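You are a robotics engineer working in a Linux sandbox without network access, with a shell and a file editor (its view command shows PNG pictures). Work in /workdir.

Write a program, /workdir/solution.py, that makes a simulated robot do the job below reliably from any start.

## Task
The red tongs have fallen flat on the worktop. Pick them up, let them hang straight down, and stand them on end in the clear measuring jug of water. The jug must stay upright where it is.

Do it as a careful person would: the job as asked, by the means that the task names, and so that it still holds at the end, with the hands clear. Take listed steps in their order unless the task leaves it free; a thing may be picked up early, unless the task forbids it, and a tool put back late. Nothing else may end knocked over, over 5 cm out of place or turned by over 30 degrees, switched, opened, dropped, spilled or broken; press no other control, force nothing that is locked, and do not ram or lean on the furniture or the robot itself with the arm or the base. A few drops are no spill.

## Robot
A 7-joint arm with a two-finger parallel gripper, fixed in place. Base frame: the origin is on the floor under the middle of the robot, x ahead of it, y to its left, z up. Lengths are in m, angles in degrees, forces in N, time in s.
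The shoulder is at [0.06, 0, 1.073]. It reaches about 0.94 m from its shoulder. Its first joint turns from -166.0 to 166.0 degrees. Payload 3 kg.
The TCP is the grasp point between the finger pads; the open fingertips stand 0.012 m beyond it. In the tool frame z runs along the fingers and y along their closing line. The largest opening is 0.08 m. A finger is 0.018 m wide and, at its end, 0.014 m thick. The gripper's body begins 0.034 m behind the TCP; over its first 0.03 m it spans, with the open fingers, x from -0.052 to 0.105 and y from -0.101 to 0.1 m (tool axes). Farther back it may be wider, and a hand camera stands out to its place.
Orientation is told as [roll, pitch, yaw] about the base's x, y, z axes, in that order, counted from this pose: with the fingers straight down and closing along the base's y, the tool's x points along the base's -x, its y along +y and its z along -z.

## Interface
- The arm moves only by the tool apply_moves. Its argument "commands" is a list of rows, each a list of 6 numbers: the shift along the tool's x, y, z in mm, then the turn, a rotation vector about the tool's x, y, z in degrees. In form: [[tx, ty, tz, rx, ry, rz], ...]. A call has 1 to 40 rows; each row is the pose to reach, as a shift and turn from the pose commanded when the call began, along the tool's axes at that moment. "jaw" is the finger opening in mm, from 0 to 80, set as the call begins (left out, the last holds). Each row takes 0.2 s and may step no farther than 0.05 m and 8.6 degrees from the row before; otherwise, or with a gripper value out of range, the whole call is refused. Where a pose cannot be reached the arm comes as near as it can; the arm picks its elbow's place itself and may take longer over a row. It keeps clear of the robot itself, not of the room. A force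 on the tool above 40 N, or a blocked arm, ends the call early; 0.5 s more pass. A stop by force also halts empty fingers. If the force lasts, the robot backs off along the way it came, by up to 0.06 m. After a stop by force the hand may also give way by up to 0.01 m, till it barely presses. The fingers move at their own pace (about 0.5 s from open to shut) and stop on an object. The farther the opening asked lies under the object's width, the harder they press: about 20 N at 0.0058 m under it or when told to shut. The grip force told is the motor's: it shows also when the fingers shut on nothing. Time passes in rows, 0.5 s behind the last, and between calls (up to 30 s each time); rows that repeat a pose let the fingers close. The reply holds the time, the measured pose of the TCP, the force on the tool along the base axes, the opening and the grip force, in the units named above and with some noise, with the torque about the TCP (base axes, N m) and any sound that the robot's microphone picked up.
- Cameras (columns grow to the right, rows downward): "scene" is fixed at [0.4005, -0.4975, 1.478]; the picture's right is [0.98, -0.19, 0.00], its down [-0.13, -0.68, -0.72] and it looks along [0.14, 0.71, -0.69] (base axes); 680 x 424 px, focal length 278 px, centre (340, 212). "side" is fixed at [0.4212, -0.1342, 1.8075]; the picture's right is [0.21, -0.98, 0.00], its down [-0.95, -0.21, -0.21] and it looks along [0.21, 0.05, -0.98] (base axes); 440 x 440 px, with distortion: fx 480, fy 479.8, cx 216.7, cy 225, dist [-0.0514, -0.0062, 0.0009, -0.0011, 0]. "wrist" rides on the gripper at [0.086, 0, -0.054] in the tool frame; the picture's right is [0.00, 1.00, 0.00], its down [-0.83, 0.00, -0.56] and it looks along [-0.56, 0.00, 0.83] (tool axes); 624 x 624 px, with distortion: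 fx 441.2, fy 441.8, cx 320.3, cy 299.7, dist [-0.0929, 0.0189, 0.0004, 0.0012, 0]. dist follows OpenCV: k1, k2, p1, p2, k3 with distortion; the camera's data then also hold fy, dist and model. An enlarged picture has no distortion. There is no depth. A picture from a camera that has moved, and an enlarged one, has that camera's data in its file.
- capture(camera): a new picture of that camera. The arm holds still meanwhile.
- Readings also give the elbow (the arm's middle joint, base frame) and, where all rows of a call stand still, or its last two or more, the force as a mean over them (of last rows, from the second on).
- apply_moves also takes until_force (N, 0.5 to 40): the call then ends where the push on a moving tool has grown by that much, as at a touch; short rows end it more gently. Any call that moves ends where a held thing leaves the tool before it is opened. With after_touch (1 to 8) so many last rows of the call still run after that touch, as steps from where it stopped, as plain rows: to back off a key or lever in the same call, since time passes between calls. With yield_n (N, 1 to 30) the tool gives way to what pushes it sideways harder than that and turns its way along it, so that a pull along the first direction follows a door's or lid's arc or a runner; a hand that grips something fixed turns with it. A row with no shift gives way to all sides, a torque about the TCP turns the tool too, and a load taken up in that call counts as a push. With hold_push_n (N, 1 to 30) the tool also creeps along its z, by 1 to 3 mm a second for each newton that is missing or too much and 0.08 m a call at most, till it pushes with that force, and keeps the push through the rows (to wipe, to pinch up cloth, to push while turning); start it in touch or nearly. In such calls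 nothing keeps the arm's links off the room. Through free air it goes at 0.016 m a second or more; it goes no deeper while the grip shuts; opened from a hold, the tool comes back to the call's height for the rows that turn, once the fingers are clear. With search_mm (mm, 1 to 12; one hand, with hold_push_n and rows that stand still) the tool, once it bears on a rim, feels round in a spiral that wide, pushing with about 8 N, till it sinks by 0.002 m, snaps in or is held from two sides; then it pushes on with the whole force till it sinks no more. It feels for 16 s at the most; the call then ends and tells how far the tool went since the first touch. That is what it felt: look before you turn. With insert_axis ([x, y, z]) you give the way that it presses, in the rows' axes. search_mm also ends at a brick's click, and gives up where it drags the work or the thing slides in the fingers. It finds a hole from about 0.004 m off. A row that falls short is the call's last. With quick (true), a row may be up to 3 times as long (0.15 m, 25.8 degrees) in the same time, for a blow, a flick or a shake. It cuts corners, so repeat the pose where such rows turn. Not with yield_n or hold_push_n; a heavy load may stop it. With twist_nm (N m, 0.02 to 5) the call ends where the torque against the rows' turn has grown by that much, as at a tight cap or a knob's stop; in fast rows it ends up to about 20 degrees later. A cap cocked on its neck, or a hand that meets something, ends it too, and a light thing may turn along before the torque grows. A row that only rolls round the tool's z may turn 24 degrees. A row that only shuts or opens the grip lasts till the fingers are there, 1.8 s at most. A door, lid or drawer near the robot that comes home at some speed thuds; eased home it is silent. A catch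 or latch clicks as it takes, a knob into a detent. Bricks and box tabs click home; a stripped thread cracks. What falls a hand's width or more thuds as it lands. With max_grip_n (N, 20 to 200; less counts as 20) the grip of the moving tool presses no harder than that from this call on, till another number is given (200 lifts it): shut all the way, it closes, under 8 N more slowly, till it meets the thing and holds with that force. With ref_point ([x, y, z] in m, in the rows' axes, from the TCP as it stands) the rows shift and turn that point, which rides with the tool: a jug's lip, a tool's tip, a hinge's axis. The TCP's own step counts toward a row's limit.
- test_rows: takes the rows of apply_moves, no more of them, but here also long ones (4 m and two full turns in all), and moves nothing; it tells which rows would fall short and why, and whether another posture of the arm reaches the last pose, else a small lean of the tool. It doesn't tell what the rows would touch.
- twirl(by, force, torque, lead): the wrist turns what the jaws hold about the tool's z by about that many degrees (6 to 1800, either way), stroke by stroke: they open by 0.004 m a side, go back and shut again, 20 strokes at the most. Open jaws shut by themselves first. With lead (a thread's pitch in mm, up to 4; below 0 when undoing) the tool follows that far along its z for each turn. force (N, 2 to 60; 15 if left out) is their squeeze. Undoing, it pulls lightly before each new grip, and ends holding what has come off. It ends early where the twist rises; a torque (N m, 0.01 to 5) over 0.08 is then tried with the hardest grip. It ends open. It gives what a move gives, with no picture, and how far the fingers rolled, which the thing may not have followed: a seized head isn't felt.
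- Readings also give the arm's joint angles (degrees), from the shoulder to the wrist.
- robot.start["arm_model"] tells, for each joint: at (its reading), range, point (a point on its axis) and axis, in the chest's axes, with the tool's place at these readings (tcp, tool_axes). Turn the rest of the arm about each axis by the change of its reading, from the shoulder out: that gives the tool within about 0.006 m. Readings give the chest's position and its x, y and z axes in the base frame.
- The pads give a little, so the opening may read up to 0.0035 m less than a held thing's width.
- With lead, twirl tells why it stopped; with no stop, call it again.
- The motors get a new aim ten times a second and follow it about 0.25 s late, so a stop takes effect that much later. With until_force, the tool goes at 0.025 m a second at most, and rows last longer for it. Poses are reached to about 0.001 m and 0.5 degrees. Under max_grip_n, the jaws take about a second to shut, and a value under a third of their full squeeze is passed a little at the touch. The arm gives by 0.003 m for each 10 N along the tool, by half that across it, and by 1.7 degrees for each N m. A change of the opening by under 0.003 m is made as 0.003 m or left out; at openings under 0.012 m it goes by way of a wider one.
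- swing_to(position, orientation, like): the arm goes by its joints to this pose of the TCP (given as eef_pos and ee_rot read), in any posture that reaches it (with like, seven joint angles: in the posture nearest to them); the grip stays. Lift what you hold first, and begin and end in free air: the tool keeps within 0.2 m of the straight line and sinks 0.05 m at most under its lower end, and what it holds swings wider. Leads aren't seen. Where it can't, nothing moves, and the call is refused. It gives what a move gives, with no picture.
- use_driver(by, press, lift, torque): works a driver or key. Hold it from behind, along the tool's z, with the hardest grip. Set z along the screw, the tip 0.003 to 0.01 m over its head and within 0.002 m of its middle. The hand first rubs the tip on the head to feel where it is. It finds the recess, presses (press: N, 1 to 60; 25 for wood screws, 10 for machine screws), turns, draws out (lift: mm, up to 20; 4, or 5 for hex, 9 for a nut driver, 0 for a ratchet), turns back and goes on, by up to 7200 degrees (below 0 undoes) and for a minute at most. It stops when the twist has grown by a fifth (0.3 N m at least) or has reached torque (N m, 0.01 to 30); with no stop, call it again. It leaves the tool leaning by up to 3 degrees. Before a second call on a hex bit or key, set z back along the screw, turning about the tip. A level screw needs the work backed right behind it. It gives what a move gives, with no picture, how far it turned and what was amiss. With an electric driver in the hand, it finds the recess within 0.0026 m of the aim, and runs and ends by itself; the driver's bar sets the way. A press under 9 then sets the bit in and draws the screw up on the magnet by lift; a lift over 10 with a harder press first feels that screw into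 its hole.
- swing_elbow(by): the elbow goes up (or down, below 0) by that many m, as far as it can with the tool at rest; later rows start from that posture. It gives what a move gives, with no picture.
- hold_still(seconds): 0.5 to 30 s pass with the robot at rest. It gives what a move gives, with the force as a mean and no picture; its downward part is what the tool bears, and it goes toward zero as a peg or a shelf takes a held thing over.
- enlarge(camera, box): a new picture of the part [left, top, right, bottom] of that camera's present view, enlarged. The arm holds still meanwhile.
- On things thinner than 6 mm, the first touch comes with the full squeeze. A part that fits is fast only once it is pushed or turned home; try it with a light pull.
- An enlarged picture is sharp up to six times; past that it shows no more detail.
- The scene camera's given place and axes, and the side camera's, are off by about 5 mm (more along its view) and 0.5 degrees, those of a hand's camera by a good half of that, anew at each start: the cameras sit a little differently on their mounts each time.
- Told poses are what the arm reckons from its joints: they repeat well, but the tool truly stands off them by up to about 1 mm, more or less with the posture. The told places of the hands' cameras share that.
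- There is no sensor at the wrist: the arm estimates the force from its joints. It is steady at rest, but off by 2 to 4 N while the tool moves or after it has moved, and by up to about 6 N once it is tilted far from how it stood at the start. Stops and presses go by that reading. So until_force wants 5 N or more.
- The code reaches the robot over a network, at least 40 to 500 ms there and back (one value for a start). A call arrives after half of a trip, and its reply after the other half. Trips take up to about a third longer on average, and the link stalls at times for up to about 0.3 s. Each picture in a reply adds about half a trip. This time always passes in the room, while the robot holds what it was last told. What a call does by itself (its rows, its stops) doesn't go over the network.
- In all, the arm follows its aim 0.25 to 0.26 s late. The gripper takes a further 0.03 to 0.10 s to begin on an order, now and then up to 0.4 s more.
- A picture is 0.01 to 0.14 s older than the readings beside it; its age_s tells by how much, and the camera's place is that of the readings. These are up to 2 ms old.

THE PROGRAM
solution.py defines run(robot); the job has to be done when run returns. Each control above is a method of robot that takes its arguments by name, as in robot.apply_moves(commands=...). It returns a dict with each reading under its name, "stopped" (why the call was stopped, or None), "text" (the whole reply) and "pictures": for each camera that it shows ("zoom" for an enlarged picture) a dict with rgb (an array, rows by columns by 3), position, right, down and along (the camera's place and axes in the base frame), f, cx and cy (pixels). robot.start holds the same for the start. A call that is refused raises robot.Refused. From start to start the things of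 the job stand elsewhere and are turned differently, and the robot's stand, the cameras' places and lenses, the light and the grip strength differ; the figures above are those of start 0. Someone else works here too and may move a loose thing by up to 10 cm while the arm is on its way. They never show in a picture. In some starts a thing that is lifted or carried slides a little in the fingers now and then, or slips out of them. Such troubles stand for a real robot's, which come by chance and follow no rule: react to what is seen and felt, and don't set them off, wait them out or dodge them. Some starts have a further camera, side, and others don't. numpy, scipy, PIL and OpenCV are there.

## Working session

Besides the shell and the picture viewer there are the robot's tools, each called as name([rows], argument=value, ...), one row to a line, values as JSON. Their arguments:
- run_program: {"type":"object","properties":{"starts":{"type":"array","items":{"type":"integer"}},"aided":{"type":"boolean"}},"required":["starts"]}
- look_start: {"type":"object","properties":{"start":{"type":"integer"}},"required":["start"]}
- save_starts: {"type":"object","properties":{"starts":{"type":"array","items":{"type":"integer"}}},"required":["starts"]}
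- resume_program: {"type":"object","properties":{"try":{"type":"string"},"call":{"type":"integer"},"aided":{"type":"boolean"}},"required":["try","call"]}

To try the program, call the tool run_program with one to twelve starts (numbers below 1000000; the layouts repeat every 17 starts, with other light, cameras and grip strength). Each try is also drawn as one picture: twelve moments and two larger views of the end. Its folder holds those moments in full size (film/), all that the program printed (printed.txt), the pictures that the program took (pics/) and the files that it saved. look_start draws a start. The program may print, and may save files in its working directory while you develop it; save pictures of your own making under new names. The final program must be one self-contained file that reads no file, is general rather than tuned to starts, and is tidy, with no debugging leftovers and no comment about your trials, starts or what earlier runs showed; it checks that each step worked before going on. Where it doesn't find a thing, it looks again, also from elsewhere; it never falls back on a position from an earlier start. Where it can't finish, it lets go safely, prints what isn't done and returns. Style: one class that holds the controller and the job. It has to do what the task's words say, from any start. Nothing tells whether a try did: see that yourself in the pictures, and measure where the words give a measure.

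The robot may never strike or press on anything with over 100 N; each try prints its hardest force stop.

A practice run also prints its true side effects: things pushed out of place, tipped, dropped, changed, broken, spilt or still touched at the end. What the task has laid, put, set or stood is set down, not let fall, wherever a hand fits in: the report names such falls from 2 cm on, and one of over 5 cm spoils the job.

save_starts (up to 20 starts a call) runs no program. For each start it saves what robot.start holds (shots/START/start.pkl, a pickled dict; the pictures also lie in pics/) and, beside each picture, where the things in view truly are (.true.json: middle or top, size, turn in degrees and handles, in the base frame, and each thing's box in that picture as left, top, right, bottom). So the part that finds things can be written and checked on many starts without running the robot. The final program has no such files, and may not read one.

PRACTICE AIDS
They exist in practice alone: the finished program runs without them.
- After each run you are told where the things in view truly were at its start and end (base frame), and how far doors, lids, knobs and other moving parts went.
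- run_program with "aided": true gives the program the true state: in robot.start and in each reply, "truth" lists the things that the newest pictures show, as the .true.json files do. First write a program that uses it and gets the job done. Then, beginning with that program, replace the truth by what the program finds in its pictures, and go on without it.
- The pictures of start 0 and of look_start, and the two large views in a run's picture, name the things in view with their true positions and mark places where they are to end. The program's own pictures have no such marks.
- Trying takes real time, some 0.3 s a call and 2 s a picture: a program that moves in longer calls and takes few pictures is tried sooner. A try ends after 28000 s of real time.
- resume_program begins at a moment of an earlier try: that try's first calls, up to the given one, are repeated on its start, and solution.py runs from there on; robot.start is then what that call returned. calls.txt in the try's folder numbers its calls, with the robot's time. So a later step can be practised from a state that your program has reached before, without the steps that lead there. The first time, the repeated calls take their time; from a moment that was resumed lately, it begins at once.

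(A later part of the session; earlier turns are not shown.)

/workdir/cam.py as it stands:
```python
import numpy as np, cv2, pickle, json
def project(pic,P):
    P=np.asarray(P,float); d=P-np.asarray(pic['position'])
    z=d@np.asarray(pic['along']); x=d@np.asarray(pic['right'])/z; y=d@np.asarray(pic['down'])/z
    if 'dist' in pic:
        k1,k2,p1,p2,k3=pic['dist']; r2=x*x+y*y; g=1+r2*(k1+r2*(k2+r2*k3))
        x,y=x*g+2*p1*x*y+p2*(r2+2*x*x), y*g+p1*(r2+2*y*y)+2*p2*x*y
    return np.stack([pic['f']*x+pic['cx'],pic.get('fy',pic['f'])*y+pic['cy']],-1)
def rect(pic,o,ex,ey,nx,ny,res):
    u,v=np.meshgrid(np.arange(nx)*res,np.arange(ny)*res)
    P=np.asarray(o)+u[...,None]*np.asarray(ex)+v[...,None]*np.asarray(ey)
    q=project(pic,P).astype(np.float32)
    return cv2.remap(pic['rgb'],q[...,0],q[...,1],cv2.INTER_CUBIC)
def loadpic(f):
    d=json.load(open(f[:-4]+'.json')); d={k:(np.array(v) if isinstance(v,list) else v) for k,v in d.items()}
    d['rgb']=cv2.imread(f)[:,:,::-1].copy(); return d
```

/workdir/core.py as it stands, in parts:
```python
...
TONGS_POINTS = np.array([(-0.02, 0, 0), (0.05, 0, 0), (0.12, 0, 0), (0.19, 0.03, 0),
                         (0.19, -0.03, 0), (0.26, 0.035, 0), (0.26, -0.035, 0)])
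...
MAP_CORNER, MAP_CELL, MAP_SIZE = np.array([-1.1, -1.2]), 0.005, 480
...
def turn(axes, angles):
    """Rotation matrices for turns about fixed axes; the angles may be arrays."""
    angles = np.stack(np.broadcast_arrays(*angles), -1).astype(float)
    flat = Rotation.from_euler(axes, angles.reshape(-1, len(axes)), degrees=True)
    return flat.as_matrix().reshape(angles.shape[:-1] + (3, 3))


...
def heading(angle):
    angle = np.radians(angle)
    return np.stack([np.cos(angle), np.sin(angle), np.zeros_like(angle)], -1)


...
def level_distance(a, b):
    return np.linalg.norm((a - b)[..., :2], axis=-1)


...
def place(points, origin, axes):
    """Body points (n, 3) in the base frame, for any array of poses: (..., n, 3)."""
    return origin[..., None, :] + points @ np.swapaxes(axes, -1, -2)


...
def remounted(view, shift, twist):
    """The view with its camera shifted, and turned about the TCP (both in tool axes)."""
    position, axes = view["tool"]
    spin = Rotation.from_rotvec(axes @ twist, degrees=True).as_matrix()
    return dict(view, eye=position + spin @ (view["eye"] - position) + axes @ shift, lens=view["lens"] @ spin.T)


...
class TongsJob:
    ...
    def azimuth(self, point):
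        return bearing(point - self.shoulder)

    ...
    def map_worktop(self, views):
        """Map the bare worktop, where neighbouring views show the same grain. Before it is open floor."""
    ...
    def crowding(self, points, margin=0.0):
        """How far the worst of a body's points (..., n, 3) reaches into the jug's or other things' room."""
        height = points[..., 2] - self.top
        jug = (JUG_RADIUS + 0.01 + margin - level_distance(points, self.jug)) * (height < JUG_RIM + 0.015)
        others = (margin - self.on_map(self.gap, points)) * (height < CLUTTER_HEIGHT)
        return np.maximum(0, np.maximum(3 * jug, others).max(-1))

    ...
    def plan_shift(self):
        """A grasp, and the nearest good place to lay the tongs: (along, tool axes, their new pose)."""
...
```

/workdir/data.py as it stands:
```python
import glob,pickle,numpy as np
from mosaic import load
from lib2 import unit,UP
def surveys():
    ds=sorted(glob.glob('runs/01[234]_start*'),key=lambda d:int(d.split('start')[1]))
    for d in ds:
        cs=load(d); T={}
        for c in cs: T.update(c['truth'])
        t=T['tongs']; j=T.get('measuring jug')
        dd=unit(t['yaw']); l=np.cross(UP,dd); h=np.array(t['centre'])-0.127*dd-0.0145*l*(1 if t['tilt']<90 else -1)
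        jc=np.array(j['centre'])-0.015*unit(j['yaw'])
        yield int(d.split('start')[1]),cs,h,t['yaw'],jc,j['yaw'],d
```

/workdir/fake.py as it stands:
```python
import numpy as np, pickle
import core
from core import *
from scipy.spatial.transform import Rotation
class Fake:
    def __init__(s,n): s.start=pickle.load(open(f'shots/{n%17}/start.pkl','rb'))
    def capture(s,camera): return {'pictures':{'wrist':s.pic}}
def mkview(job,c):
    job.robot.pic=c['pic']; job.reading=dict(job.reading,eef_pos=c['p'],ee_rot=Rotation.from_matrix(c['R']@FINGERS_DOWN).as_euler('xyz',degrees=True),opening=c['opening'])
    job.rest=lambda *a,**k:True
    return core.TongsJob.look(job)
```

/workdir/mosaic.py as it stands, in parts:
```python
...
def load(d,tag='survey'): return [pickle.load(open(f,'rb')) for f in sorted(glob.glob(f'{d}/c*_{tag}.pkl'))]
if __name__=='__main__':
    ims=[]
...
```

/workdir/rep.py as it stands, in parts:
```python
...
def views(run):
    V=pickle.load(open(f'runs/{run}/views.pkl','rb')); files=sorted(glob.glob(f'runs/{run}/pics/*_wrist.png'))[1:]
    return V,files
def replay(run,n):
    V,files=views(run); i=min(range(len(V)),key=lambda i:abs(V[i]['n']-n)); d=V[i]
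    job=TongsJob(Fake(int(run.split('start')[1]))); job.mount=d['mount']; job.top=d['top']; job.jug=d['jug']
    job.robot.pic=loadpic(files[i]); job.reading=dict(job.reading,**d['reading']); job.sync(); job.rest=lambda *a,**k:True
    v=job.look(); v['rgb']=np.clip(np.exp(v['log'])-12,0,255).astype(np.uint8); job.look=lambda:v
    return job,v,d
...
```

run_program(starts=[156,157,158,159,160,161,162,163,164,165,166,167], aided=true)

```text
start 156: the program ran to its end; ended at 144 s after 96 calls; force stops 0; side effects: none; picture: runs/032_start156/film.png
truly, at the start (base frame, m): tongs middle [0.757, 0.138, 0.915], turned 91.0 degrees; measuring jug top [0.706, -0.14, 0.904], turned -125.0 degrees
truly, at the end (base frame, m): tongs middle [0.701, -0.156, 1.039], turned -98.0 degrees; measuring jug middle [0.698, -0.152, 0.972], turned -125.0 degrees
truly, parts that move: kitchen scale tare button slides from 0 (shut) to 2 (open) mm: -0 at the start, -0 to -0 on the way, -0 at the end
Done: the tongs stand in the jug.

start 157: the program ran to its end; ended at 267 s after 145 calls; force stops 0; side effects: none; picture: runs/032_start157/film.png
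truly, at the start (base frame, m): tongs middle [0.686, 0.157, 0.915], turned -146.0 degrees; measuring jug middle [0.765, -0.18, 0.972], turned -112.0 degrees
truly, at the end (base frame, m): tongs middle [0.769, -0.179, 1.039], turned -102.0 degrees; measuring jug middle [0.765, -0.18, 0.972], turned -112.0 degrees
truly, parts that move: kitchen scale tare button slides from 0 (shut) to 2 (open) mm: -0 at the start, -0 to -0 on the way, -0 at the end
Done: the tongs stand in the jug.

start 158: the program ran to its end; ended at 327 s after 208 calls; force stops 0; side effects: none; picture: runs/032_start158/film.png
truly, at the start (base frame, m): tongs middle [0.023, 0.67, 0.915], turned -33.0 degrees
truly, at the end (base frame, m): tongs middle [0.451, 0.565, 1.044], turned -26.0 degrees; measuring jug middle [0.493, 0.547, 0.972], turned 175.0 degrees; kitchen scale middle [0.608, 0.297, 0.909], turned -41.0 degrees; sunflower oil bottle middle [0.778, 0.552, 1.036], turned -25.0 degrees
truly, parts that move: kitchen scale tare button slides from 0 (shut) to 2 (open) mm: -0 at the start, -0 to -0 on the way, -0 at the end; dial turns from 0 (shut) to 355 (open) degrees: 0 at the start, 0 to 0 on the way, 0 at the end
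Done: the tongs stand in the jug.

start 159: the program ran to its end; ended at 457 s after 339 calls; force stops 0; side effects: none; picture: runs/032_start159/film.png
truly, at the start (base frame, m): tongs middle [0.726, 0.074, 0.915], turned -156.0 degrees; measuring jug middle [0.731, -0.24, 0.972], turned -162.0 degrees
truly, at the end (base frame, m): tongs middle [0.698, -0.177, 1.061], turned -47.0 degrees; measuring jug middle [0.732, -0.238, 0.972], turned -163.0 degrees
truly, parts that move: right middle cupboard door turns from 0 (shut) to 108 (open) degrees: 0 at the start, 0 to 0 on the way, 0 at the end; kitchen scale tare button slides from 0 (shut) to 2 (open) mm: -0 at the start, -0 to -0 on the way, -0 at the end; dial turns from 0 (shut) to 355 (open) degrees: 0 at the start, 0 to 0 on the way, 0 at the end
Not done: I can't see the tongs or the jug.

start 160: the program ran to its end; ended at 269 s after 150 calls; force stops 0; side effects: none; picture: runs/032_start160/film.png
truly, at the start (base frame, m): tongs middle [0.725, 0.27, 0.915], turned -89.0 degrees; measuring jug top [0.755, -0.276, 0.904], turned -124.0 degrees; measuring jug middle [0.747, -0.288, 0.972], turned -124.0 degrees
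truly, at the end (base frame, m): tongs middle [0.741, -0.285, 1.039], turned -99.0 degrees; measuring jug middle [0.747, -0.288, 0.972], turned -124.0 degrees
truly, parts that move: kitchen scale tare button slides from 0 (shut) to 2 (open) mm: -0 at the start, -0 to -0 on the way, -0 at the end
Done: the tongs stand in the jug.

start 161: the program ran to its end; ended at 288 s after 178 calls; force stops 0; side effects: none; picture: runs/032_start161/film.png
truly, at the start (base frame, m): tongs middle [0.717, 0.23, 0.915], turned -177.0 degrees
truly, at the end (base frame, m): tongs middle [0.849, -0.25, 1.033], turned -42.0 degrees; measuring jug middle [0.889, -0.25, 0.972], turned 81.0 degrees; kitchen scale middle [0.84, -0.52, 0.909], turned -86.0 degrees; lid middle [1.14, -0.46, 1.167], turned -70.0 degrees; kitchen scale tare button middle [0.758, -0.581, 0.919], slid to -0.0 (shut 0.0, open 0.002)
truly, parts that move: kitchen scale tare button slides from 0 (shut) to 2 (open) mm: -0 at the start, -0 to -0 on the way, -0 at the end
Done: the tongs stand in the jug.

start 162: the program ran to its end; ended at 184 s after 115 calls; force stops 0; side effects: none; picture: runs/032_start162/film.png
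truly, at the start (base frame, m): tongs middle [0.796, 0.29, 0.915], turned -75.0 degrees; measuring jug middle [0.776, -0.133, 0.972], turned -80.0 degrees
truly, at the end (base frame, m): tongs middle [0.748, -0.155, 1.04], turned 49.0 degrees; measuring jug middle [0.775, -0.133, 0.972], turned -79.0 degrees
Done: the tongs stand in the jug.

start 163: the program ran to its end; ended at 323 s after 222 calls; force stops 0; side effects: measuring jug was pushed out of place; picture: runs/032_start163/film.png
truly, at the start (base frame, m): tongs middle [0.269, 0.476, 0.915], turned -80.0 degrees; measuring jug middle [0.593, 0.45, 0.972], turned -127.0 degrees; kitchen scale middle [0.679, 0.156, 0.909], turned -41.0 degrees; kitchen scale tare button middle [0.664, 0.055, 0.919], slid to -0.0 (shut 0.0, open 0.002)
truly, at the end (base frame, m): tongs middle [0.564, 0.499, 1.039], turned 113.0 degrees; measuring jug middle [0.563, 0.488, 0.972], turned -171.0 degrees; pepper bowl middle [0.385, 0.657, 0.937], turned -45.0 degrees; oil bowl middle [0.467, 0.688, 0.937], turned -45.0 degrees; stock cube middle [0.335, 0.696, 0.923], turned -45.0 degrees; lid middle [0.848, 0.41, 1.167], turned -25.0 degrees; paprika bowl middle [0.381, 0.745, 0.937], turned -45.0 degrees
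truly, parts that move: kitchen scale tare button slides from 0 (shut) to 2 (open) mm: -0 at the start, -0 to -0 on the way, -0 at the end; air fryer temperature dial turns from 0 (shut) to 270 (open) degrees: 0 at the start, 0 to 0 on the way, 0 at the end; dial turns from 0 (shut) to 355 (open) degrees: 0 at the start, 0 to 0 on the way, 0 at the end; top pan unit pan drawer slides from 0 (shut) to 475 (open) mm: 0 at the start, 0 to 0 on the way, 0 at the end
Done: the tongs stand in the jug.

start 164: the program ran to its end; ended at 317 s after 200 calls; force stops 0; side effects: none; picture: runs/032_start164/film.png
truly, at the start (base frame, m): tongs middle [0.665, 0.122, 0.915], turned 135.0 degrees; measuring jug middle [0.62, -0.183, 0.972], turned 42.0 degrees
truly, at the end (base frame, m): tongs middle [0.607, -0.206, 1.039], turned -118.0 degrees; measuring jug middle [0.62, -0.182, 0.972], turned 43.0 degrees
truly, parts that move: kitchen scale tare button slides from 0 (shut) to 2 (open) mm: -0 at the start, -0 to -0 on the way, -0 at the end; right middle cupboard door turns from 0 (shut) to 108 (open) degrees: 0 at the start, 0 to 0 on the way, 0 at the end
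Done: the tongs stand in the jug.

start 165: the program ran to its end; ended at 291 s after 179 calls; force stops 0; side effects: none; picture: runs/032_start165/film.png
truly, at the start (base frame, m): tongs middle [0.663, 0.109, 0.915], turned 117.0 degrees; measuring jug top [0.813, -0.202, 0.904], turned -141.0 degrees; measuring jug middle [0.802, -0.211, 0.972], turned -141.0 degrees
truly, at the end (base frame, m): tongs middle [0.809, -0.212, 1.039], turned -97.0 degrees; measuring jug middle [0.802, -0.21, 0.972], turned -141.0 degrees; kitchen scale tare button middle [0.758, -0.481, 0.919], slid to -0.0 (shut 0.0, open 0.002); kitchen scale middle [0.84, -0.42, 0.909], turned -86.0 degrees
truly, parts that move: kitchen scale tare button slides from 0 (shut) to 2 (open) mm: -0 at the start, -0 to -0 on the way, -0 at the end; right middle cupboard door turns from 0 (shut) to 108 (open) degrees: 0 at the start, 0 to 0 on the way, 0 at the end; top pan unit pan drawer slides from 0 (shut) to 475 (open) mm: 0 at the start, 0 to 0 on the way, 0 at the end
Done: the tongs stand in the jug.

start 166: the program ran to its end; ended at 146 s after 94 calls; force stops 0; side effects: none; picture: runs/032_start166/film.png
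truly, at the start (base frame, m): tongs middle [0.635, 0.29, 0.913], turned -46.0 degrees; measuring jug middle [0.652, -0.216, 0.972], turned 103.0 degrees
truly, at the end (base frame, m): tongs middle [0.682, -0.177, 1.044], turned -110.0 degrees; measuring jug middle [0.652, -0.215, 0.972], turned 105.0 degrees
truly, parts that move: kitchen scale tare button slides from 0 (shut) to 2 (open) mm: -0 at the start, -0 to -0 on the way, -0 at the end; right middle cupboard door turns from 0 (shut) to 108 (open) degrees: 0 at the start, 0 to 0 on the way, 0 at the end
Done: the tongs stand in the jug.

start 167: the program ran to its end; ended at 348 s after 177 calls; force stops 0; side effects: none; picture: runs/032_start167/film.png
truly, at the start (base frame, m): tongs middle [0.789, 0.249, 0.915], turned -62.0 degrees
truly, at the end (base frame, m): tongs middle [0.898, -0.158, 1.039], turned -107.0 degrees; measuring jug middle [0.914, -0.143, 0.972], turned 16.0 degrees; lid middle [1.14, -0.41, 1.167], turned -70.0 degrees; kitchen scale middle [0.84, -0.47, 0.909], turned -86.0 degrees
Done: the tongs stand in the jug.
```

```bash
cd /workdir; head -qn1 runs/032_start*/log.txt | paste -sd' '; python sm.py 032; for s in 158 159 163 166; do echo == $s; sed -n '/DROP/,$p' runs/032_start$s/log.txt | grep -v '^ *fit' | cut -c1-220 | head -24; done
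```

```text
SCEN above SCEN stand SCEN rim SCEN out SCEN lay SCEN above SCEN above SCEN rim SCEN lay SCEN lay SCEN rim SCEN lay
156 surveyT shift#47 raiseT#76 standF#88 | hang ['0.0'] tl 0 seen 0
157 surveyT shift#47 raiseT#76 standF#91 take_T#115 standT#132 | hang ['0.1', '0.1'] tl 0 seen 0
158 surveyT shift#49 raiseT#78 !!STOP80(left) bring_nF#80 standF#80 shift#108 !!STOP133(left) raiseF#133 !!STOP160(left) raiseF#160 raiseT#190 standF#200 | hang ['0.2'] tl 3 seen 17
159 surveyT shift#47 reach_dF#65 raiseF#65 shift#92 raiseT#121 standF#131 !!STOP153(left) take_F#153 !!STOP175(left) take_F#175 take_T#197 measureF#201 bring_nF#201 standF#201 !!STOP202(left) lay_d#202 find_toF#210 find_toF#240 find_toF#247 find_toF#253 surveyF find_toF#285 surveyF !!SHORT319 find_toF#333 find_toF#339 surveyF | hang ['0.1'] tl 1 seen None
160 surveyT shift#47 raiseT#76 lay_d#87 standF#90 raiseT#120 standT#137 | hang ['0.1', '0.2'] tl 0 seen 0
161 surveyT reach_dF#42 shift#42 shift#68 raiseT#97 !!STOP99(left) bring_nF#99 standF#99 shift#128 raiseT#158 !!JUG standF#170 | hang ['0.2'] tl 23 seen 24
162 surveyT reach_dF#38 shift#38 !!STOP65(force) shift#66 raiseT#95 standF#107 | hang ['0.1'] tl 9 seen 18
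163 surveyT shift#48 reach_dF#66 raiseF#66 shift#93 raiseT#122 standF#132 !!JUG shift#159 raiseT#188 over_juF#198 standT#208 | hang ['0.3', '0.3'] tl 0 seen 0
164 surveyT reach_dF#45 raiseF#45 shift#72 raiseT#101 lay_d#111 standF#114 !!STOP140(left) raiseF#140 raiseT#170 standT#187 | hang ['0.2', '0.3'] tl 0 seen 0
165 surveyT shift#51 raiseT#81 !!STOP89(left) lay_d#89 standF#91 shift#120 raiseT#149 standT#166 | hang ['0.1', '0.1'] tl 0 seen 0
166 surveyT shift#47 raiseT#76 standF#86 | hang ['0.1'] tl 1 seen 20
167 surveyT shift#53 raiseT#82 !!STOP90(left) lay_d#90 standF#92 !!STOP117(left) shift#117 raiseT#147 standT#164 | hang ['0.1', '0.2'] tl 0 seen 0
== 158
  DROP rim #198 t315 o16.1 g22 p[0.457 0.563 1.321] q[4 79 -3 -175] T[0.457 0.558 1.209] y145 tl90 z1.073
stand_in_jug False  #200 t318 o0.0 g18 p[0.457 0.562 1.321] q[4 79 -3 -175] T[0.451 0.565 1.044] y-26 tl87 z0.911
back_off None  #201 t320 o0.0 g17 p[0.436 0.538 1.382] q[5 73 -3 -175] T[0.451 0.565 1.044] y-26 tl87 z0.911
  jug? [0.509 0.546] 0.67
  jug? [0.507 0.548] 0.69
find_tongs True h[0.4061 0.5841 1.1404] e1[0.27 -0.11 -0.96] e3z0.04 yaw-22.5 #208 t327 o55.5 g0 p[0.483 0.434 1.289] q[-4 111 -2 -179] T[0.451 0.565 1.044] y-26 tl87 z0.911
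== 159
  DROP out #129 t189 o15.3 g38 p[0.763 -0.151 1.320] q[8 70 -6 -173] T[0.762 -0.151 1.208] y77 tl90 z1.072
stand_in_jug False  #131 t192 o0.0 g28 p[0.764 -0.151 1.321] q[8 70 -6 -173] T[0.757 -0.193 1.037] y-101 tl90 z0.901
back_off None  #132 t194 o0.0 g28 p[0.732 -0.142 1.382] q[8 64 -6 -174] T[0.757 -0.193 1.037] y-101 tl90 z0.901
  jug? [0.746 -0.242] 0.44
  jug? [0.746 -0.234] 0.73
find_tongs True h[0.7609 -0.1711 1.1624] e1[-0.01 -0.06 -1.00] e3z-0.00 yaw-103.9 #139 t200 o56.1 g0 p[0.656 -0.231 1.289] q[2 104 0 -180] T[0.757 -0.193 1.037] y-101 tl90 z0.901
  tongs_stayed True h[0.7608 -0.1713 1.1624] e1[-0.01 -0.06 -1.00] e3z-0.00 yaw-103.9 #144 t206 o56.1 g0 p[0.713 -0.157 1.236] q[5 101 -4 -181] T[0.757 -0.193 1.037] y-101 tl90 z0.901
  tongs_stayed True h[0.7609 -0.1712 1.1624] e1[-0.01 -0.06 -1.00] e3z-0.00 yaw-103.9 #147 t208 o56.1 g0 p[0.740 -0.166 1.188] q[5 100 -4 -181] T[0.757 -0.193 1.037] y-101 tl90 z0.901
  measure_grip True a60.4 s14.4 off0.6 y-0.3 side1.6 tips[0.758 -0.193 0.904] tilt4.9 #152 t213 o17.1 g40 p[0.760 -0.172 1.151] q[5 99 -6 -180] T[0.758 -0.187 1.038] y-93 tl90 z0.903
    !!STOP 153 apply_moves stopped in row 7: the held thing left the tool; the commanded pose is now the measured one [0.760 -0.171 1.266] F [0.3 0.4 -1.0] o 0.0 None
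  lift_clear False  #153 t215 o0.0 g25 p[0.760 -0.171 1.266] q[5 84 -4 -181] T[0.761 -0.185 1.038] y-109 tl90 z0.902
take_upright False  #153 t215 o0.0 g25 p[0.760 -0.171 1.266] q[5 84 -4 -181] T[0.761 -0.185 1.038] y-109 tl90 z0.902
back_off None  #154 t217 o0.0 g24 p[0.727 -0.161 1.326] q[6 82 -4 -181] T[0.759 -0.188 1.037] y-102 tl90 z0.901
  jug? [0.744 -0.240] 0.56
  jug? [0.746 -0.234] 0.7
find_tongs True h[0.7649 -0.1667 1.1625] e1[-0.02 -0.06 -1.00] e3z-0.00 yaw-107.6 #161 t223 o56.4 g0 p[0.649 -0.256 1.288] q[-1 104 -0 -180] T[0.759 -0.189 1.037] y-105 tl90 z0.901
  tongs_stayed True h[0.7648 -0.1668 1.1625] e1[-0.02 -0.06 -1.00] e3z-0.00 yaw-107.6 #166 t230 o56.4 g0 p[0.718 -0.150 1.235] q[4 100 -6 -176] T[0.759 -0.189 1.037] y-105 tl90 z0.901
  tongs_stayed True h[0.7649 -0.1667 1.1625] e1[-0.02 -0.06 -1.00] e3z-0.00 yaw-107.6 #169 t232 o56.4 g0 p[0.744 -0.159 1.188] q[4 100 -8 -174] T[0.759 -0.189 1.037] y-105 tl90 z0.901
  measure_grip True a60.4 s14.9 off0.0 y-0.2 side1.7 tips[0.760 -0.190 0.904] tilt5.3 #174 t237 o16.5 g40 p[0.764 -0.168 1.150] q[3 98 -10 -173] T[0.761 -0.183 1.038] y-99 tl90 z0.903
    !!STOP 175 apply_moves stopped in row 5: the held thing left the tool; the commanded pose is now the measured one [0.764 -0.168 1.243] F [-0.4 -1.1 -2.3] o 0.0 None
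  lift_clear False  #175 t239 o0.0 g31 p[0.764 -0.168 1.243] q[4 86 -7 -175] T[0.760 -0.187 1.039] y-107 tl90 z0.903
take_upright False  #175 t239 o0.0 g31 p[0.764 -0.168 1.243] q[4 86 -7 -175] T[0.760 -0.187 1.039] y-107 tl90 z0.903
back_off None  #176 t240 o0.0 g31 p[0.731 -0.154 1.304] q[5 85 -6 -176] T[0.758 -0.193 1.037] y-108 tl90 z0.902
  jug? [0.744 -0.240] 0.49
== 163
  DROP rim #130 t193 o15.6 g37 p[0.567 0.430 1.320] q[-10 88 -1 -176] T[0.564 0.428 1.206] y128 tl90 z1.07
stand_in_jug False  #132 t196 o0.0 g29 p[0.567 0.430 1.319] q[-10 88 -1 -176] T[0.455 0.296 0.915] y36 tl180 z0.9
back_off None  #133 t197 o0.0 g29 p[0.540 0.410 1.380] q[-10 83 -2 -176] T[0.455 0.296 0.915] y36 tl180 z0.9
  jug? [0.604 0.463] 0.73
  jug? [0.602 0.467] 0.71
find_tongs True h[0.3436 0.2350 0.9152] e1[0.81 0.58 0.00] e3z1.00 yaw35.7 #140 t203 o56.0 g0 p[0.558 0.302 1.287] q[-15 115 -6 -176] T[0.455 0.296 0.915] y36 tl180 z0.9
  plan_shift  along0.08 tz-1.00 to[0.317 0.515 0.914] spin130.0 #140 t203 o56.0 g0 p[0.558 0.302 1.287] q[-15 115 -6 -176] T[0.455 0.296 0.915] y36 tl180 z0.9
    tongs_stayed True h[0.3434 0.2332 0.9152] e1[0.81 0.58 0.00] e3z1.00 yaw35.7 #146 t216 o62.0 g0 p[0.408 0.282 1.076] q[2 137 0 3] T[0.455 0.296 0.915] y36 tl180 z0.9
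    tongs_stayed True h[0.3434 0.2332 0.9152] e1[0.81 0.58 0.00] e3z1.00 yaw35.7 #149 t221 o62.0 g0 p[0.408 0.280 0.971] q[3 145 0 3] T[0.455 0.296 0.915] y36 tl180 z0.9
    tongs_stayed True h[0.3434 0.2331 0.9152] e1[0.81 0.58 0.00] e3z1.00 yaw35.8 #152 t225 o62.0 g0 p[0.409 0.279 0.916] q[3 147 -0 3] T[0.455 0.296 0.915] y36 tl180 z0.9
  reach_down True  #153 t226 o62.0 g0 p[0.409 0.279 0.916] q[3 147 -0 3] T[0.455 0.296 0.915] y36 tl180 z0.9
  !!JUG moved [0.593, 0.45, 0.973] [0.563, 0.488, 0.972] 0
shift_tongs None  #159 t238 o62.5 g0 p[0.240 0.534 0.916] q[18 124 -7 -89] T[0.196 0.560 0.915] y167 tl180 z0.9
back_off None  #160 t239 o62.5 g0 p[0.239 0.534 0.986] q[20 121 -4 -91] T[0.196 0.560 0.915] y167 tl180 z0.9
  jug? [0.580 0.491] 0.41
  jug? [0.414 0.273] -0.0
find_tongs True h[0.3170 0.5174 0.9139] e1[-0.97 0.23 0.01] e3z1.00 yaw166.8 #168 t248 o62.5 g0 p[0.106 0.481 1.289] q[0 130 -0 -180] T[0.196 0.560 0.915] y167 tl180 z0.9
    tongs_stayed True h[0.3175 0.5165 0.9139] e1[-0.97 0.23 0.01] e3z1.00 yaw166.7 #174 t257 o55.5 g0 p[0.299 0.522 1.084] q[0 112 -0 -101] T[0.196 0.560 0.915] y167 tl180 z0.9
    tongs_stayed True h[0.3170 0.5166 0.9139] e1[-0.97 0.23 0.01] e3z1.00 yaw166.7 #177 t263 o55.5 g0 p[0.299 0.521 0.979] q[2 120 -0 -101] T[0.196 0.560 0.915] y167 tl180 z0.9
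    tongs_stayed True h[0.3163 0.5167 0.9139] e1[-0.97 0.23 0.01] e3z1.00 yaw166.6 #180 t267 o55.5 g0 p[0.298 0.521 0.924] q[2 122 -1 -101] T[0.196 0.560 0.915] y167 tl180 z0.9
  reach_down True  #181 t268 o55.5 g0 p[0.298 0.521 0.924] q[2 122 -1 -101] T[0.196 0.560 0.915] y167 tl180 z0.9
  pinch #183 t272 o19.7 g13 p[0.298 0.521 0.924] q[2 122 -1 -101] T[0.195 0.555 0.915] y169 tl180 z0.9
  measure_grip True a61.7 s15.4 off-2.1 y-1.3 side0.1 tips[0.073 0.575 0.908] tilt28.3 #188 t278 o15.6 g38 p[0.187 0.548 1.122] q[10 110 0 -90] T[0.131 0.561 1.026] y-180 tl119 z0.899
raise_tongs True  #188 t278 o15.6 g38 p[0.187 0.548 1.122] q[10 110 0 -90] T[0.131 0.561 1.026] y-180 tl119 z0.899
== 166
  DROP rim #84 t134 o15.6 g39 p[0.684 -0.183 1.321] q[-1 90 -3 -175] T[0.680 -0.182 1.209] y75 tl89 z1.072
stand_in_jug False  #86 t137 o0.0 g30 p[0.684 -0.182 1.321] q[-1 90 -3 -174] T[0.682 -0.177 1.044] y-110 tl91 z0.91
back_off None  #87 t139 o0.0 g30 p[0.653 -0.170 1.382] q[-1 85 -3 -174] T[0.682 -0.177 1.044] y-110 tl91 z0.91
  jug? [0.657 -0.232] 0.62
  jug? [0.657 -0.228] 0.74
find_tongs True h[0.7032 -0.1232 1.1555] e1[-0.10 -0.33 -0.94] e3z-0.11 yaw-106.2 #94 t146 o55.5 g0 p[0.573 -0.243 1.289] q[-8 117 -4 -177] T[0.682 -0.177 1.044] y-110 tl91 z0.91
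```

```bash
cd /workdir; cat rep.py; cat t6b.py; sed -n '/take_upright True/,$p' runs/032_start159/log.txt | cut -c1-220 | head -24; grep -B3 -A3 'STOP 65' runs/032_start162/log.txt | cut -c1-220
```

```text
import pickle,glob,numpy as np,cv2
from cam import loadpic
from fake import *
def views(run):
    V=pickle.load(open(f'runs/{run}/views.pkl','rb')); files=sorted(glob.glob(f'runs/{run}/pics/*_wrist.png'))[1:]
    return V,files
def replay(run,n):
    V,files=views(run); i=min(range(len(V)),key=lambda i:abs(V[i]['n']-n)); d=V[i]
    job=TongsJob(Fake(int(run.split('start')[1]))); job.mount=d['mount']; job.top=d['top']; job.jug=d['jug']
    job.robot.pic=loadpic(files[i]); job.reading=dict(job.reading,**d['reading']); job.sync(); job.rest=lambda *a,**k:True
    v=job.look(); v['rgb']=np.clip(np.exp(v['log'])-12,0,255).astype(np.uint8); job.look=lambda:v
    return job,v,d
def overlay(v,*poses):
    im=v['rgb'][:,:,::-1].copy()
    for h,A,sp in poses:
        s=(draw_tongs(v,h,A,sp,(0,0,624,624))>0.5).astype(np.uint8)
        cv2.drawContours(im,cv2.findContours(s,cv2.RETR_LIST,1)[0],-1,(0,255,0),1)
    cv2.drawContours(im,cv2.findContours((v['seen']>0).astype(np.uint8),cv2.RETR_LIST,1)[0],-1,(255,255,0),1)
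    return im
from data import *
from fake import *
import time
ims=[]
for n,cs,h,yaw,jc,jy,d in surveys():
    job=TongsJob(Fake(n)); t0=time.time()
    vs=[mkview(job,c) for c in cs][::-1]
    job.calibrate(vs); job.measure_height(vs); job.map_worktop(vs); t1=time.time()
    job.jug,sc=max((job.spot_jug(v,v['eye'],0.35) for v in vs),key=lambda f:f[1])
    T=[(job.spot_tongs([v]),v) for v in vs]; t2=time.time()
    T=[(t,v) for t,v in T if t]; job.tongs=min(T,key=lambda f:level_distance(job.middle(f[0]),f[1]['eye']))[0]
    hinge,axes=job.tongs; tr=job.swing_trouble(hinge,bearing(axes[:,0]))
    im=np.dstack([(job.room>0)*120+(job.gap>0)*60]*3).astype(np.uint8); im=cv2.resize(im,None,fx=2,fy=2,interpolation=0)
    px=lambda p:tuple(np.int32((p[:2]-MAP_CORNER)/MAP_CELL*2))
    def draw(h,A,col):
        for s in (1,-1): cv2.line(im,px(h),px(h+A@[.26,.035*s,0]),col,1)
    draw(hinge,axes,(0,0,255)); cv2.circle(im,px(job.jug),23,(255,100,0),2); cv2.circle(im,px(job.shoulder),300,(0,100,100),1)
    msg=''
    if tr>0.002:
        along,tool,nh,spin=job.plan_shift(); draw(nh,turn('z',(bearing(axes[:,0])+spin,)),(0,160,0))
        g=job.grasp_point(along,tool)
        for q in place(HAND_POINTS,g,tool): cv2.circle(im,px(q),1,(255,0,255),-1)
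        msg=f'along {along} lean {np.degrees(np.arccos(min(1,-tool[2,2]))):.0f} spin {spin} gtr {job.hand_trouble(g,tool):.3f} left {job.swing_trouble(nh,bearing(axes[:,0])+spin,0.012):.3f}'
        hinge,axes=nh,turn('z',(bearing(axes[:,0])+spin,))
    yaw=bearing(axes[:,0]); job.position,job.axes=job.swing_point(hinge,yaw,60)+0.02*UP,hand(yaw); job.position=job.drawn_in(job.position,job.axes)[0]; job.grip=place_in_hand(np.zeros(3),np.eye(3),60,.012)
    t3=time.time(); path=job.plan_way(); msg+=f' way {time.time()-t3:.2f}s strain {max(job.strain(*p) for p in path):.3f} edge {job.on_map(job.edge,path[-1][0][None])[0]:.2f} dj {level_distance(path[-1][0],job.jug):.2f}'
    for p in path: job.position,job.axes=p; cv2.line(im,px(p[0]),px(job.tips()),(0,255,255),1)
    cv2.circle(im,px(p[0]),4,(0,0,0),-1)
    print(n,f'tr {tr:.3f}',msg)
    ims.append(im[300:860,440:900][::-1] if n in (1,5,10) else im[260:720,560:900][::-1])
ims=[cv2.resize(i,(340,460)) for i in ims]; ims.append(ims[0]*0)
cv2.imwrite('v/b.png',cv2.resize(np.vstack([np.hstack(ims[i:i+6]) for i in (0,6,12)]),None,fx=.8,fy=.8,interpolation=cv2.INTER_AREA))
take_upright True  #197 t262 o12.9 g40 p[0.764 -0.173 1.323] q[4 70 -8 -174] T[0.758 -0.192 1.171] y-101 tl90 z1.035
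      fit 0.32 sp0.6 e1z-0.94 e3z0.33
      fit 0.50 sp-0.7 e1z-0.99 e3z0.15
      fit 0.41 sp1.7 e1z-0.99 e3z-0.15
    measure_grip False a60.2 s13.6 off-0.3 y-0.8 side1.9 tips[0.567 -0.037 1.079] tilt29.8 #201 t269 o11.7 g40 p[0.685 -0.072 1.292] q[7 61 -2 -165] T[0.711 -0.136 1.156] y-55 tl119 z1.031
  bring_near False  #201 t269 o11.7 g40 p[0.685 -0.072 1.292] q[7 61 -2 -165] T[0.711 -0.136 1.156] y-55 tl119 z1.031
stand_in_jug False  #201 t269 o11.7 g40 p[0.685 -0.072 1.292] q[7 61 -2 -165] T[0.711 -0.136 1.156] y-55 tl119 z1.031
  !!STOP 202 apply_moves stopped in row 4: the held thing left the tool; the commanded pose is now the measured one [0.685 -0.087 1.292] F [0.4 1.7 0.7] o 0.0 12
lay_down None  #202 t271 o0.0 g31 p[0.685 -0.087 1.292] q[6 60 -2 -167] T[0.697 -0.179 1.062] y-48 tl82 z1.002
back_off None  #203 t273 o0.0 g31 p[0.642 -0.081 1.362] q[7 52 -2 -167] T[0.698 -0.177 1.061] y-47 tl89 z1.006
  jug? [0.748 -0.240] 0.46
  jug? [0.746 -0.234] 0.69
  fit 0.63 sp6.2 e1z-1.00 e3z-0.03
  fit 0.61 sp6.2 e1z-1.00 e3z-0.02
  fit 0.65 sp6.2 e1z-0.87 e3z0.04
  fit 0.67 sp6.2 e1z-0.80 e3z0.04
find_tongs False None #210 t279 o56.1 g0 p[0.652 -0.255 1.288] q[-3 103 0 -180] T[0.698 -0.177 1.061] y-47 tl89 z1.006
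  jug? [0.746 -0.233] 0.69
  fit 0.49 sp6.2 e1z0.00 e3z1.00
  fit 0.51 sp6.2 e1z0.00 e3z1.00
  fit 0.65 sp6.2 e1z0.23 e3z0.00
  fit 0.64 sp6.2 e1z0.27 e3z0.00
  fit 0.59 sp6.2 e1z-1.00 e3z0.00
  fit 0.60 sp6.2 e1z-0.99 e3z0.00
      fit 0.96 sp6.2 e1z0.00 e3z1.00
    tongs_stayed True h[0.8685 0.3786 0.9159] e1[-0.19 -0.98 0.00] e3z1.00 yaw-101.2 #59 t98 o61.9 g0 p[0.853 0.302 0.927] q[-0 61 0 -59] T[0.860 0.253 0.915] y-101 tl0 z0.9
  reach_down True  #60 t99 o61.9 g0 p[0.853 0.302 0.927] q[-0 61 1 -59] T[0.860 0.253 0.915] y-101 tl0 z0.9
  !!STOP 65 apply_moves stopped in row 3: the force on the tool changed by as much as was asked; the commanded pos [0.735 0.186 0.931] F [0.6 -1.5 0.2] o 0.0126 8
shift_tongs None  #66 t112 o61.9 g0 p[0.735 0.185 0.931] q[-32 54 15 90] T[0.697 0.222 0.915] y111 tl0 z0.9
back_off None  #67 t113 o61.9 g0 p[0.722 0.193 0.995] q[-32 53 14 90] T[0.697 0.222 0.915] y111 tl0 z0.9
  jug? [0.773 -0.118] 0.48
```

```bash
cd /workdir; python - <<'E'
from PIL import Image
ims=[Image.open(f'runs/032_start{s}/film.png') for s in (158,159,166,162)]
W=Image.new('RGB',(1600,1000))
for i,im in enumerate(ims):
    W.paste(im.crop((0,600,1280,1000)).resize((800,250)),((i%2)*800,(i//2)*250))
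W.crop((0,0,1600,500)).save('v/e.png')
E
```

```text
(no output)
```

View /workdir/v/e.png

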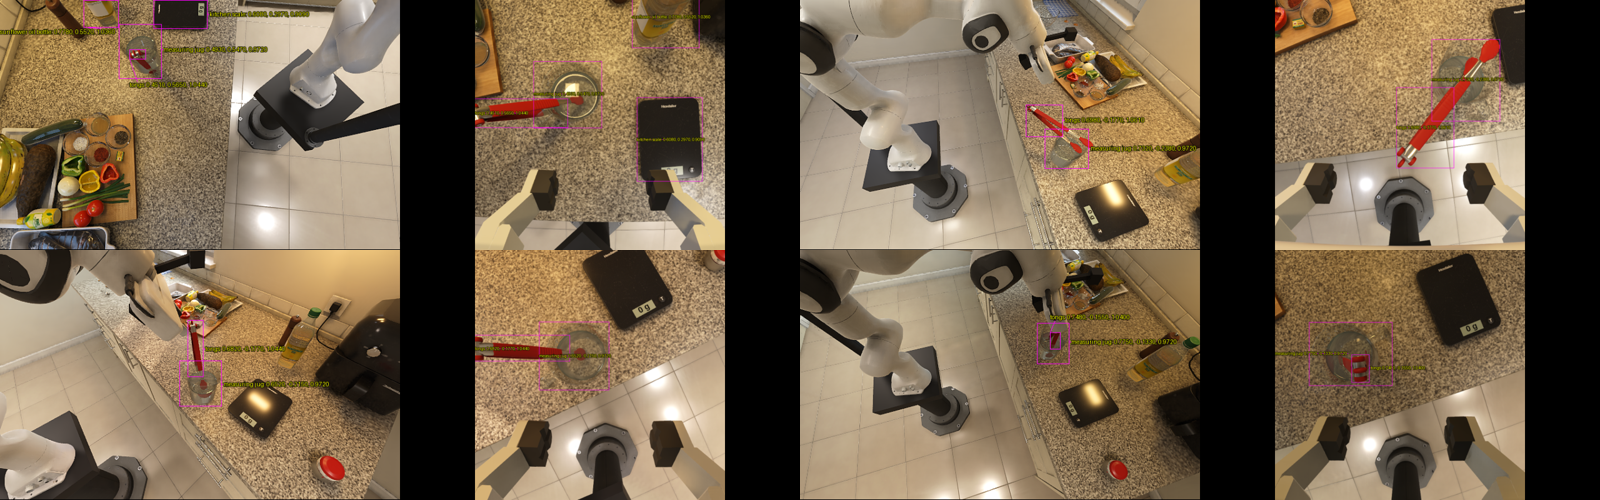

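```bash
cd /workdir; cat fake.py; cat > t10.py <<'E'
from rep import *
import time,sys
def mapped(run):
    V,files=views(run); vs=[]
    for d in V:
        if d['top'] is not None: break
        vs.append(d['n'])
    last=[d for d in V if d['top'] is not None][0]
    out=[]
    for n in vs:
        job,v,d=replay(run,n)
        for c in last['mount']: v=remounted(v,*c)
        out.append(v)
    job.top=last['top']; job.mount=last['mount']; job.jug=last['jug']
    out.sort(key=lambda v:job.azimuth(v['eye'])); job.map_worktop(out); return job
if __name__=='__main__':
    job=mapped('032_start163'); job.jug=np.array([0.604,0.463,job.top])
    job.tongs=np.array([0.3436,0.235,0.9152]),turn('z',(35.7,))
    t=time.time(); p=job.plan_shift(); print(p[0],p[2:],time.time()-t)
    hinge,axes=job.tongs; along,tool,nh,spin=p[:4]
    im=np.dstack([(job.room>0)*120+(job.gap>0)*60]*3).astype(np.uint8); im=cv2.resize(im,None,fx=4,fy=4,interpolation=0)
    px=lambda p:tuple(np.int32((p[:2]-MAP_CORNER)/MAP_CELL*4))
    s=hinge+along*axes[:,0]; e=nh+along*heading(35.7+spin)
    for t in np.linspace(0,1,9):
        P=place(TONGS_POINTS-(along,0,0),s+t*(e-s),turn('z',(35.7+t*spin,)))
        print(t,job.crowding(P).round(3),level_distance(P,job.jug).min().round(3))
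        for k in(5,6): cv2.line(im,px(P[0]),px(P[k]),(0,0,255),1)
    cv2.circle(im,px(job.jug),48,(255,100,0),2)
    cv2.imwrite('v/b.png',im[900:1700,800:1600][::-1])
E
python t10.py
```

```text
import numpy as np, pickle
import core
from core import *
from scipy.spatial.transform import Rotation
class Fake:
    def __init__(s,n): s.start=pickle.load(open(f'shots/{n%17}/start.pkl','rb'))
    def capture(s,camera): return {'pictures':{'wrist':s.pic}}
def mkview(job,c):
    job.robot.pic=c['pic']; job.reading=dict(job.reading,eef_pos=c['p'],ee_rot=Rotation.from_matrix(c['R']@FINGERS_DOWN).as_euler('xyz',degrees=True),opening=c['opening'])
    job.rest=lambda *a,**k:True
    return core.TongsJob.look(job)
0.08 (array([0.31733191, 0.51538506, 0.91444229]), np.float64(130.0)) 0.9906256198883057
0.0 0.121 0.085
0.125 0.125 0.083
0.25 0.0 0.143
0.375 0.0 0.219
0.5 0.0 0.277
0.625 0.0 0.279
0.75 0.0 0.262
0.875 0.0 0.257
1.0 0.0 0.271
```

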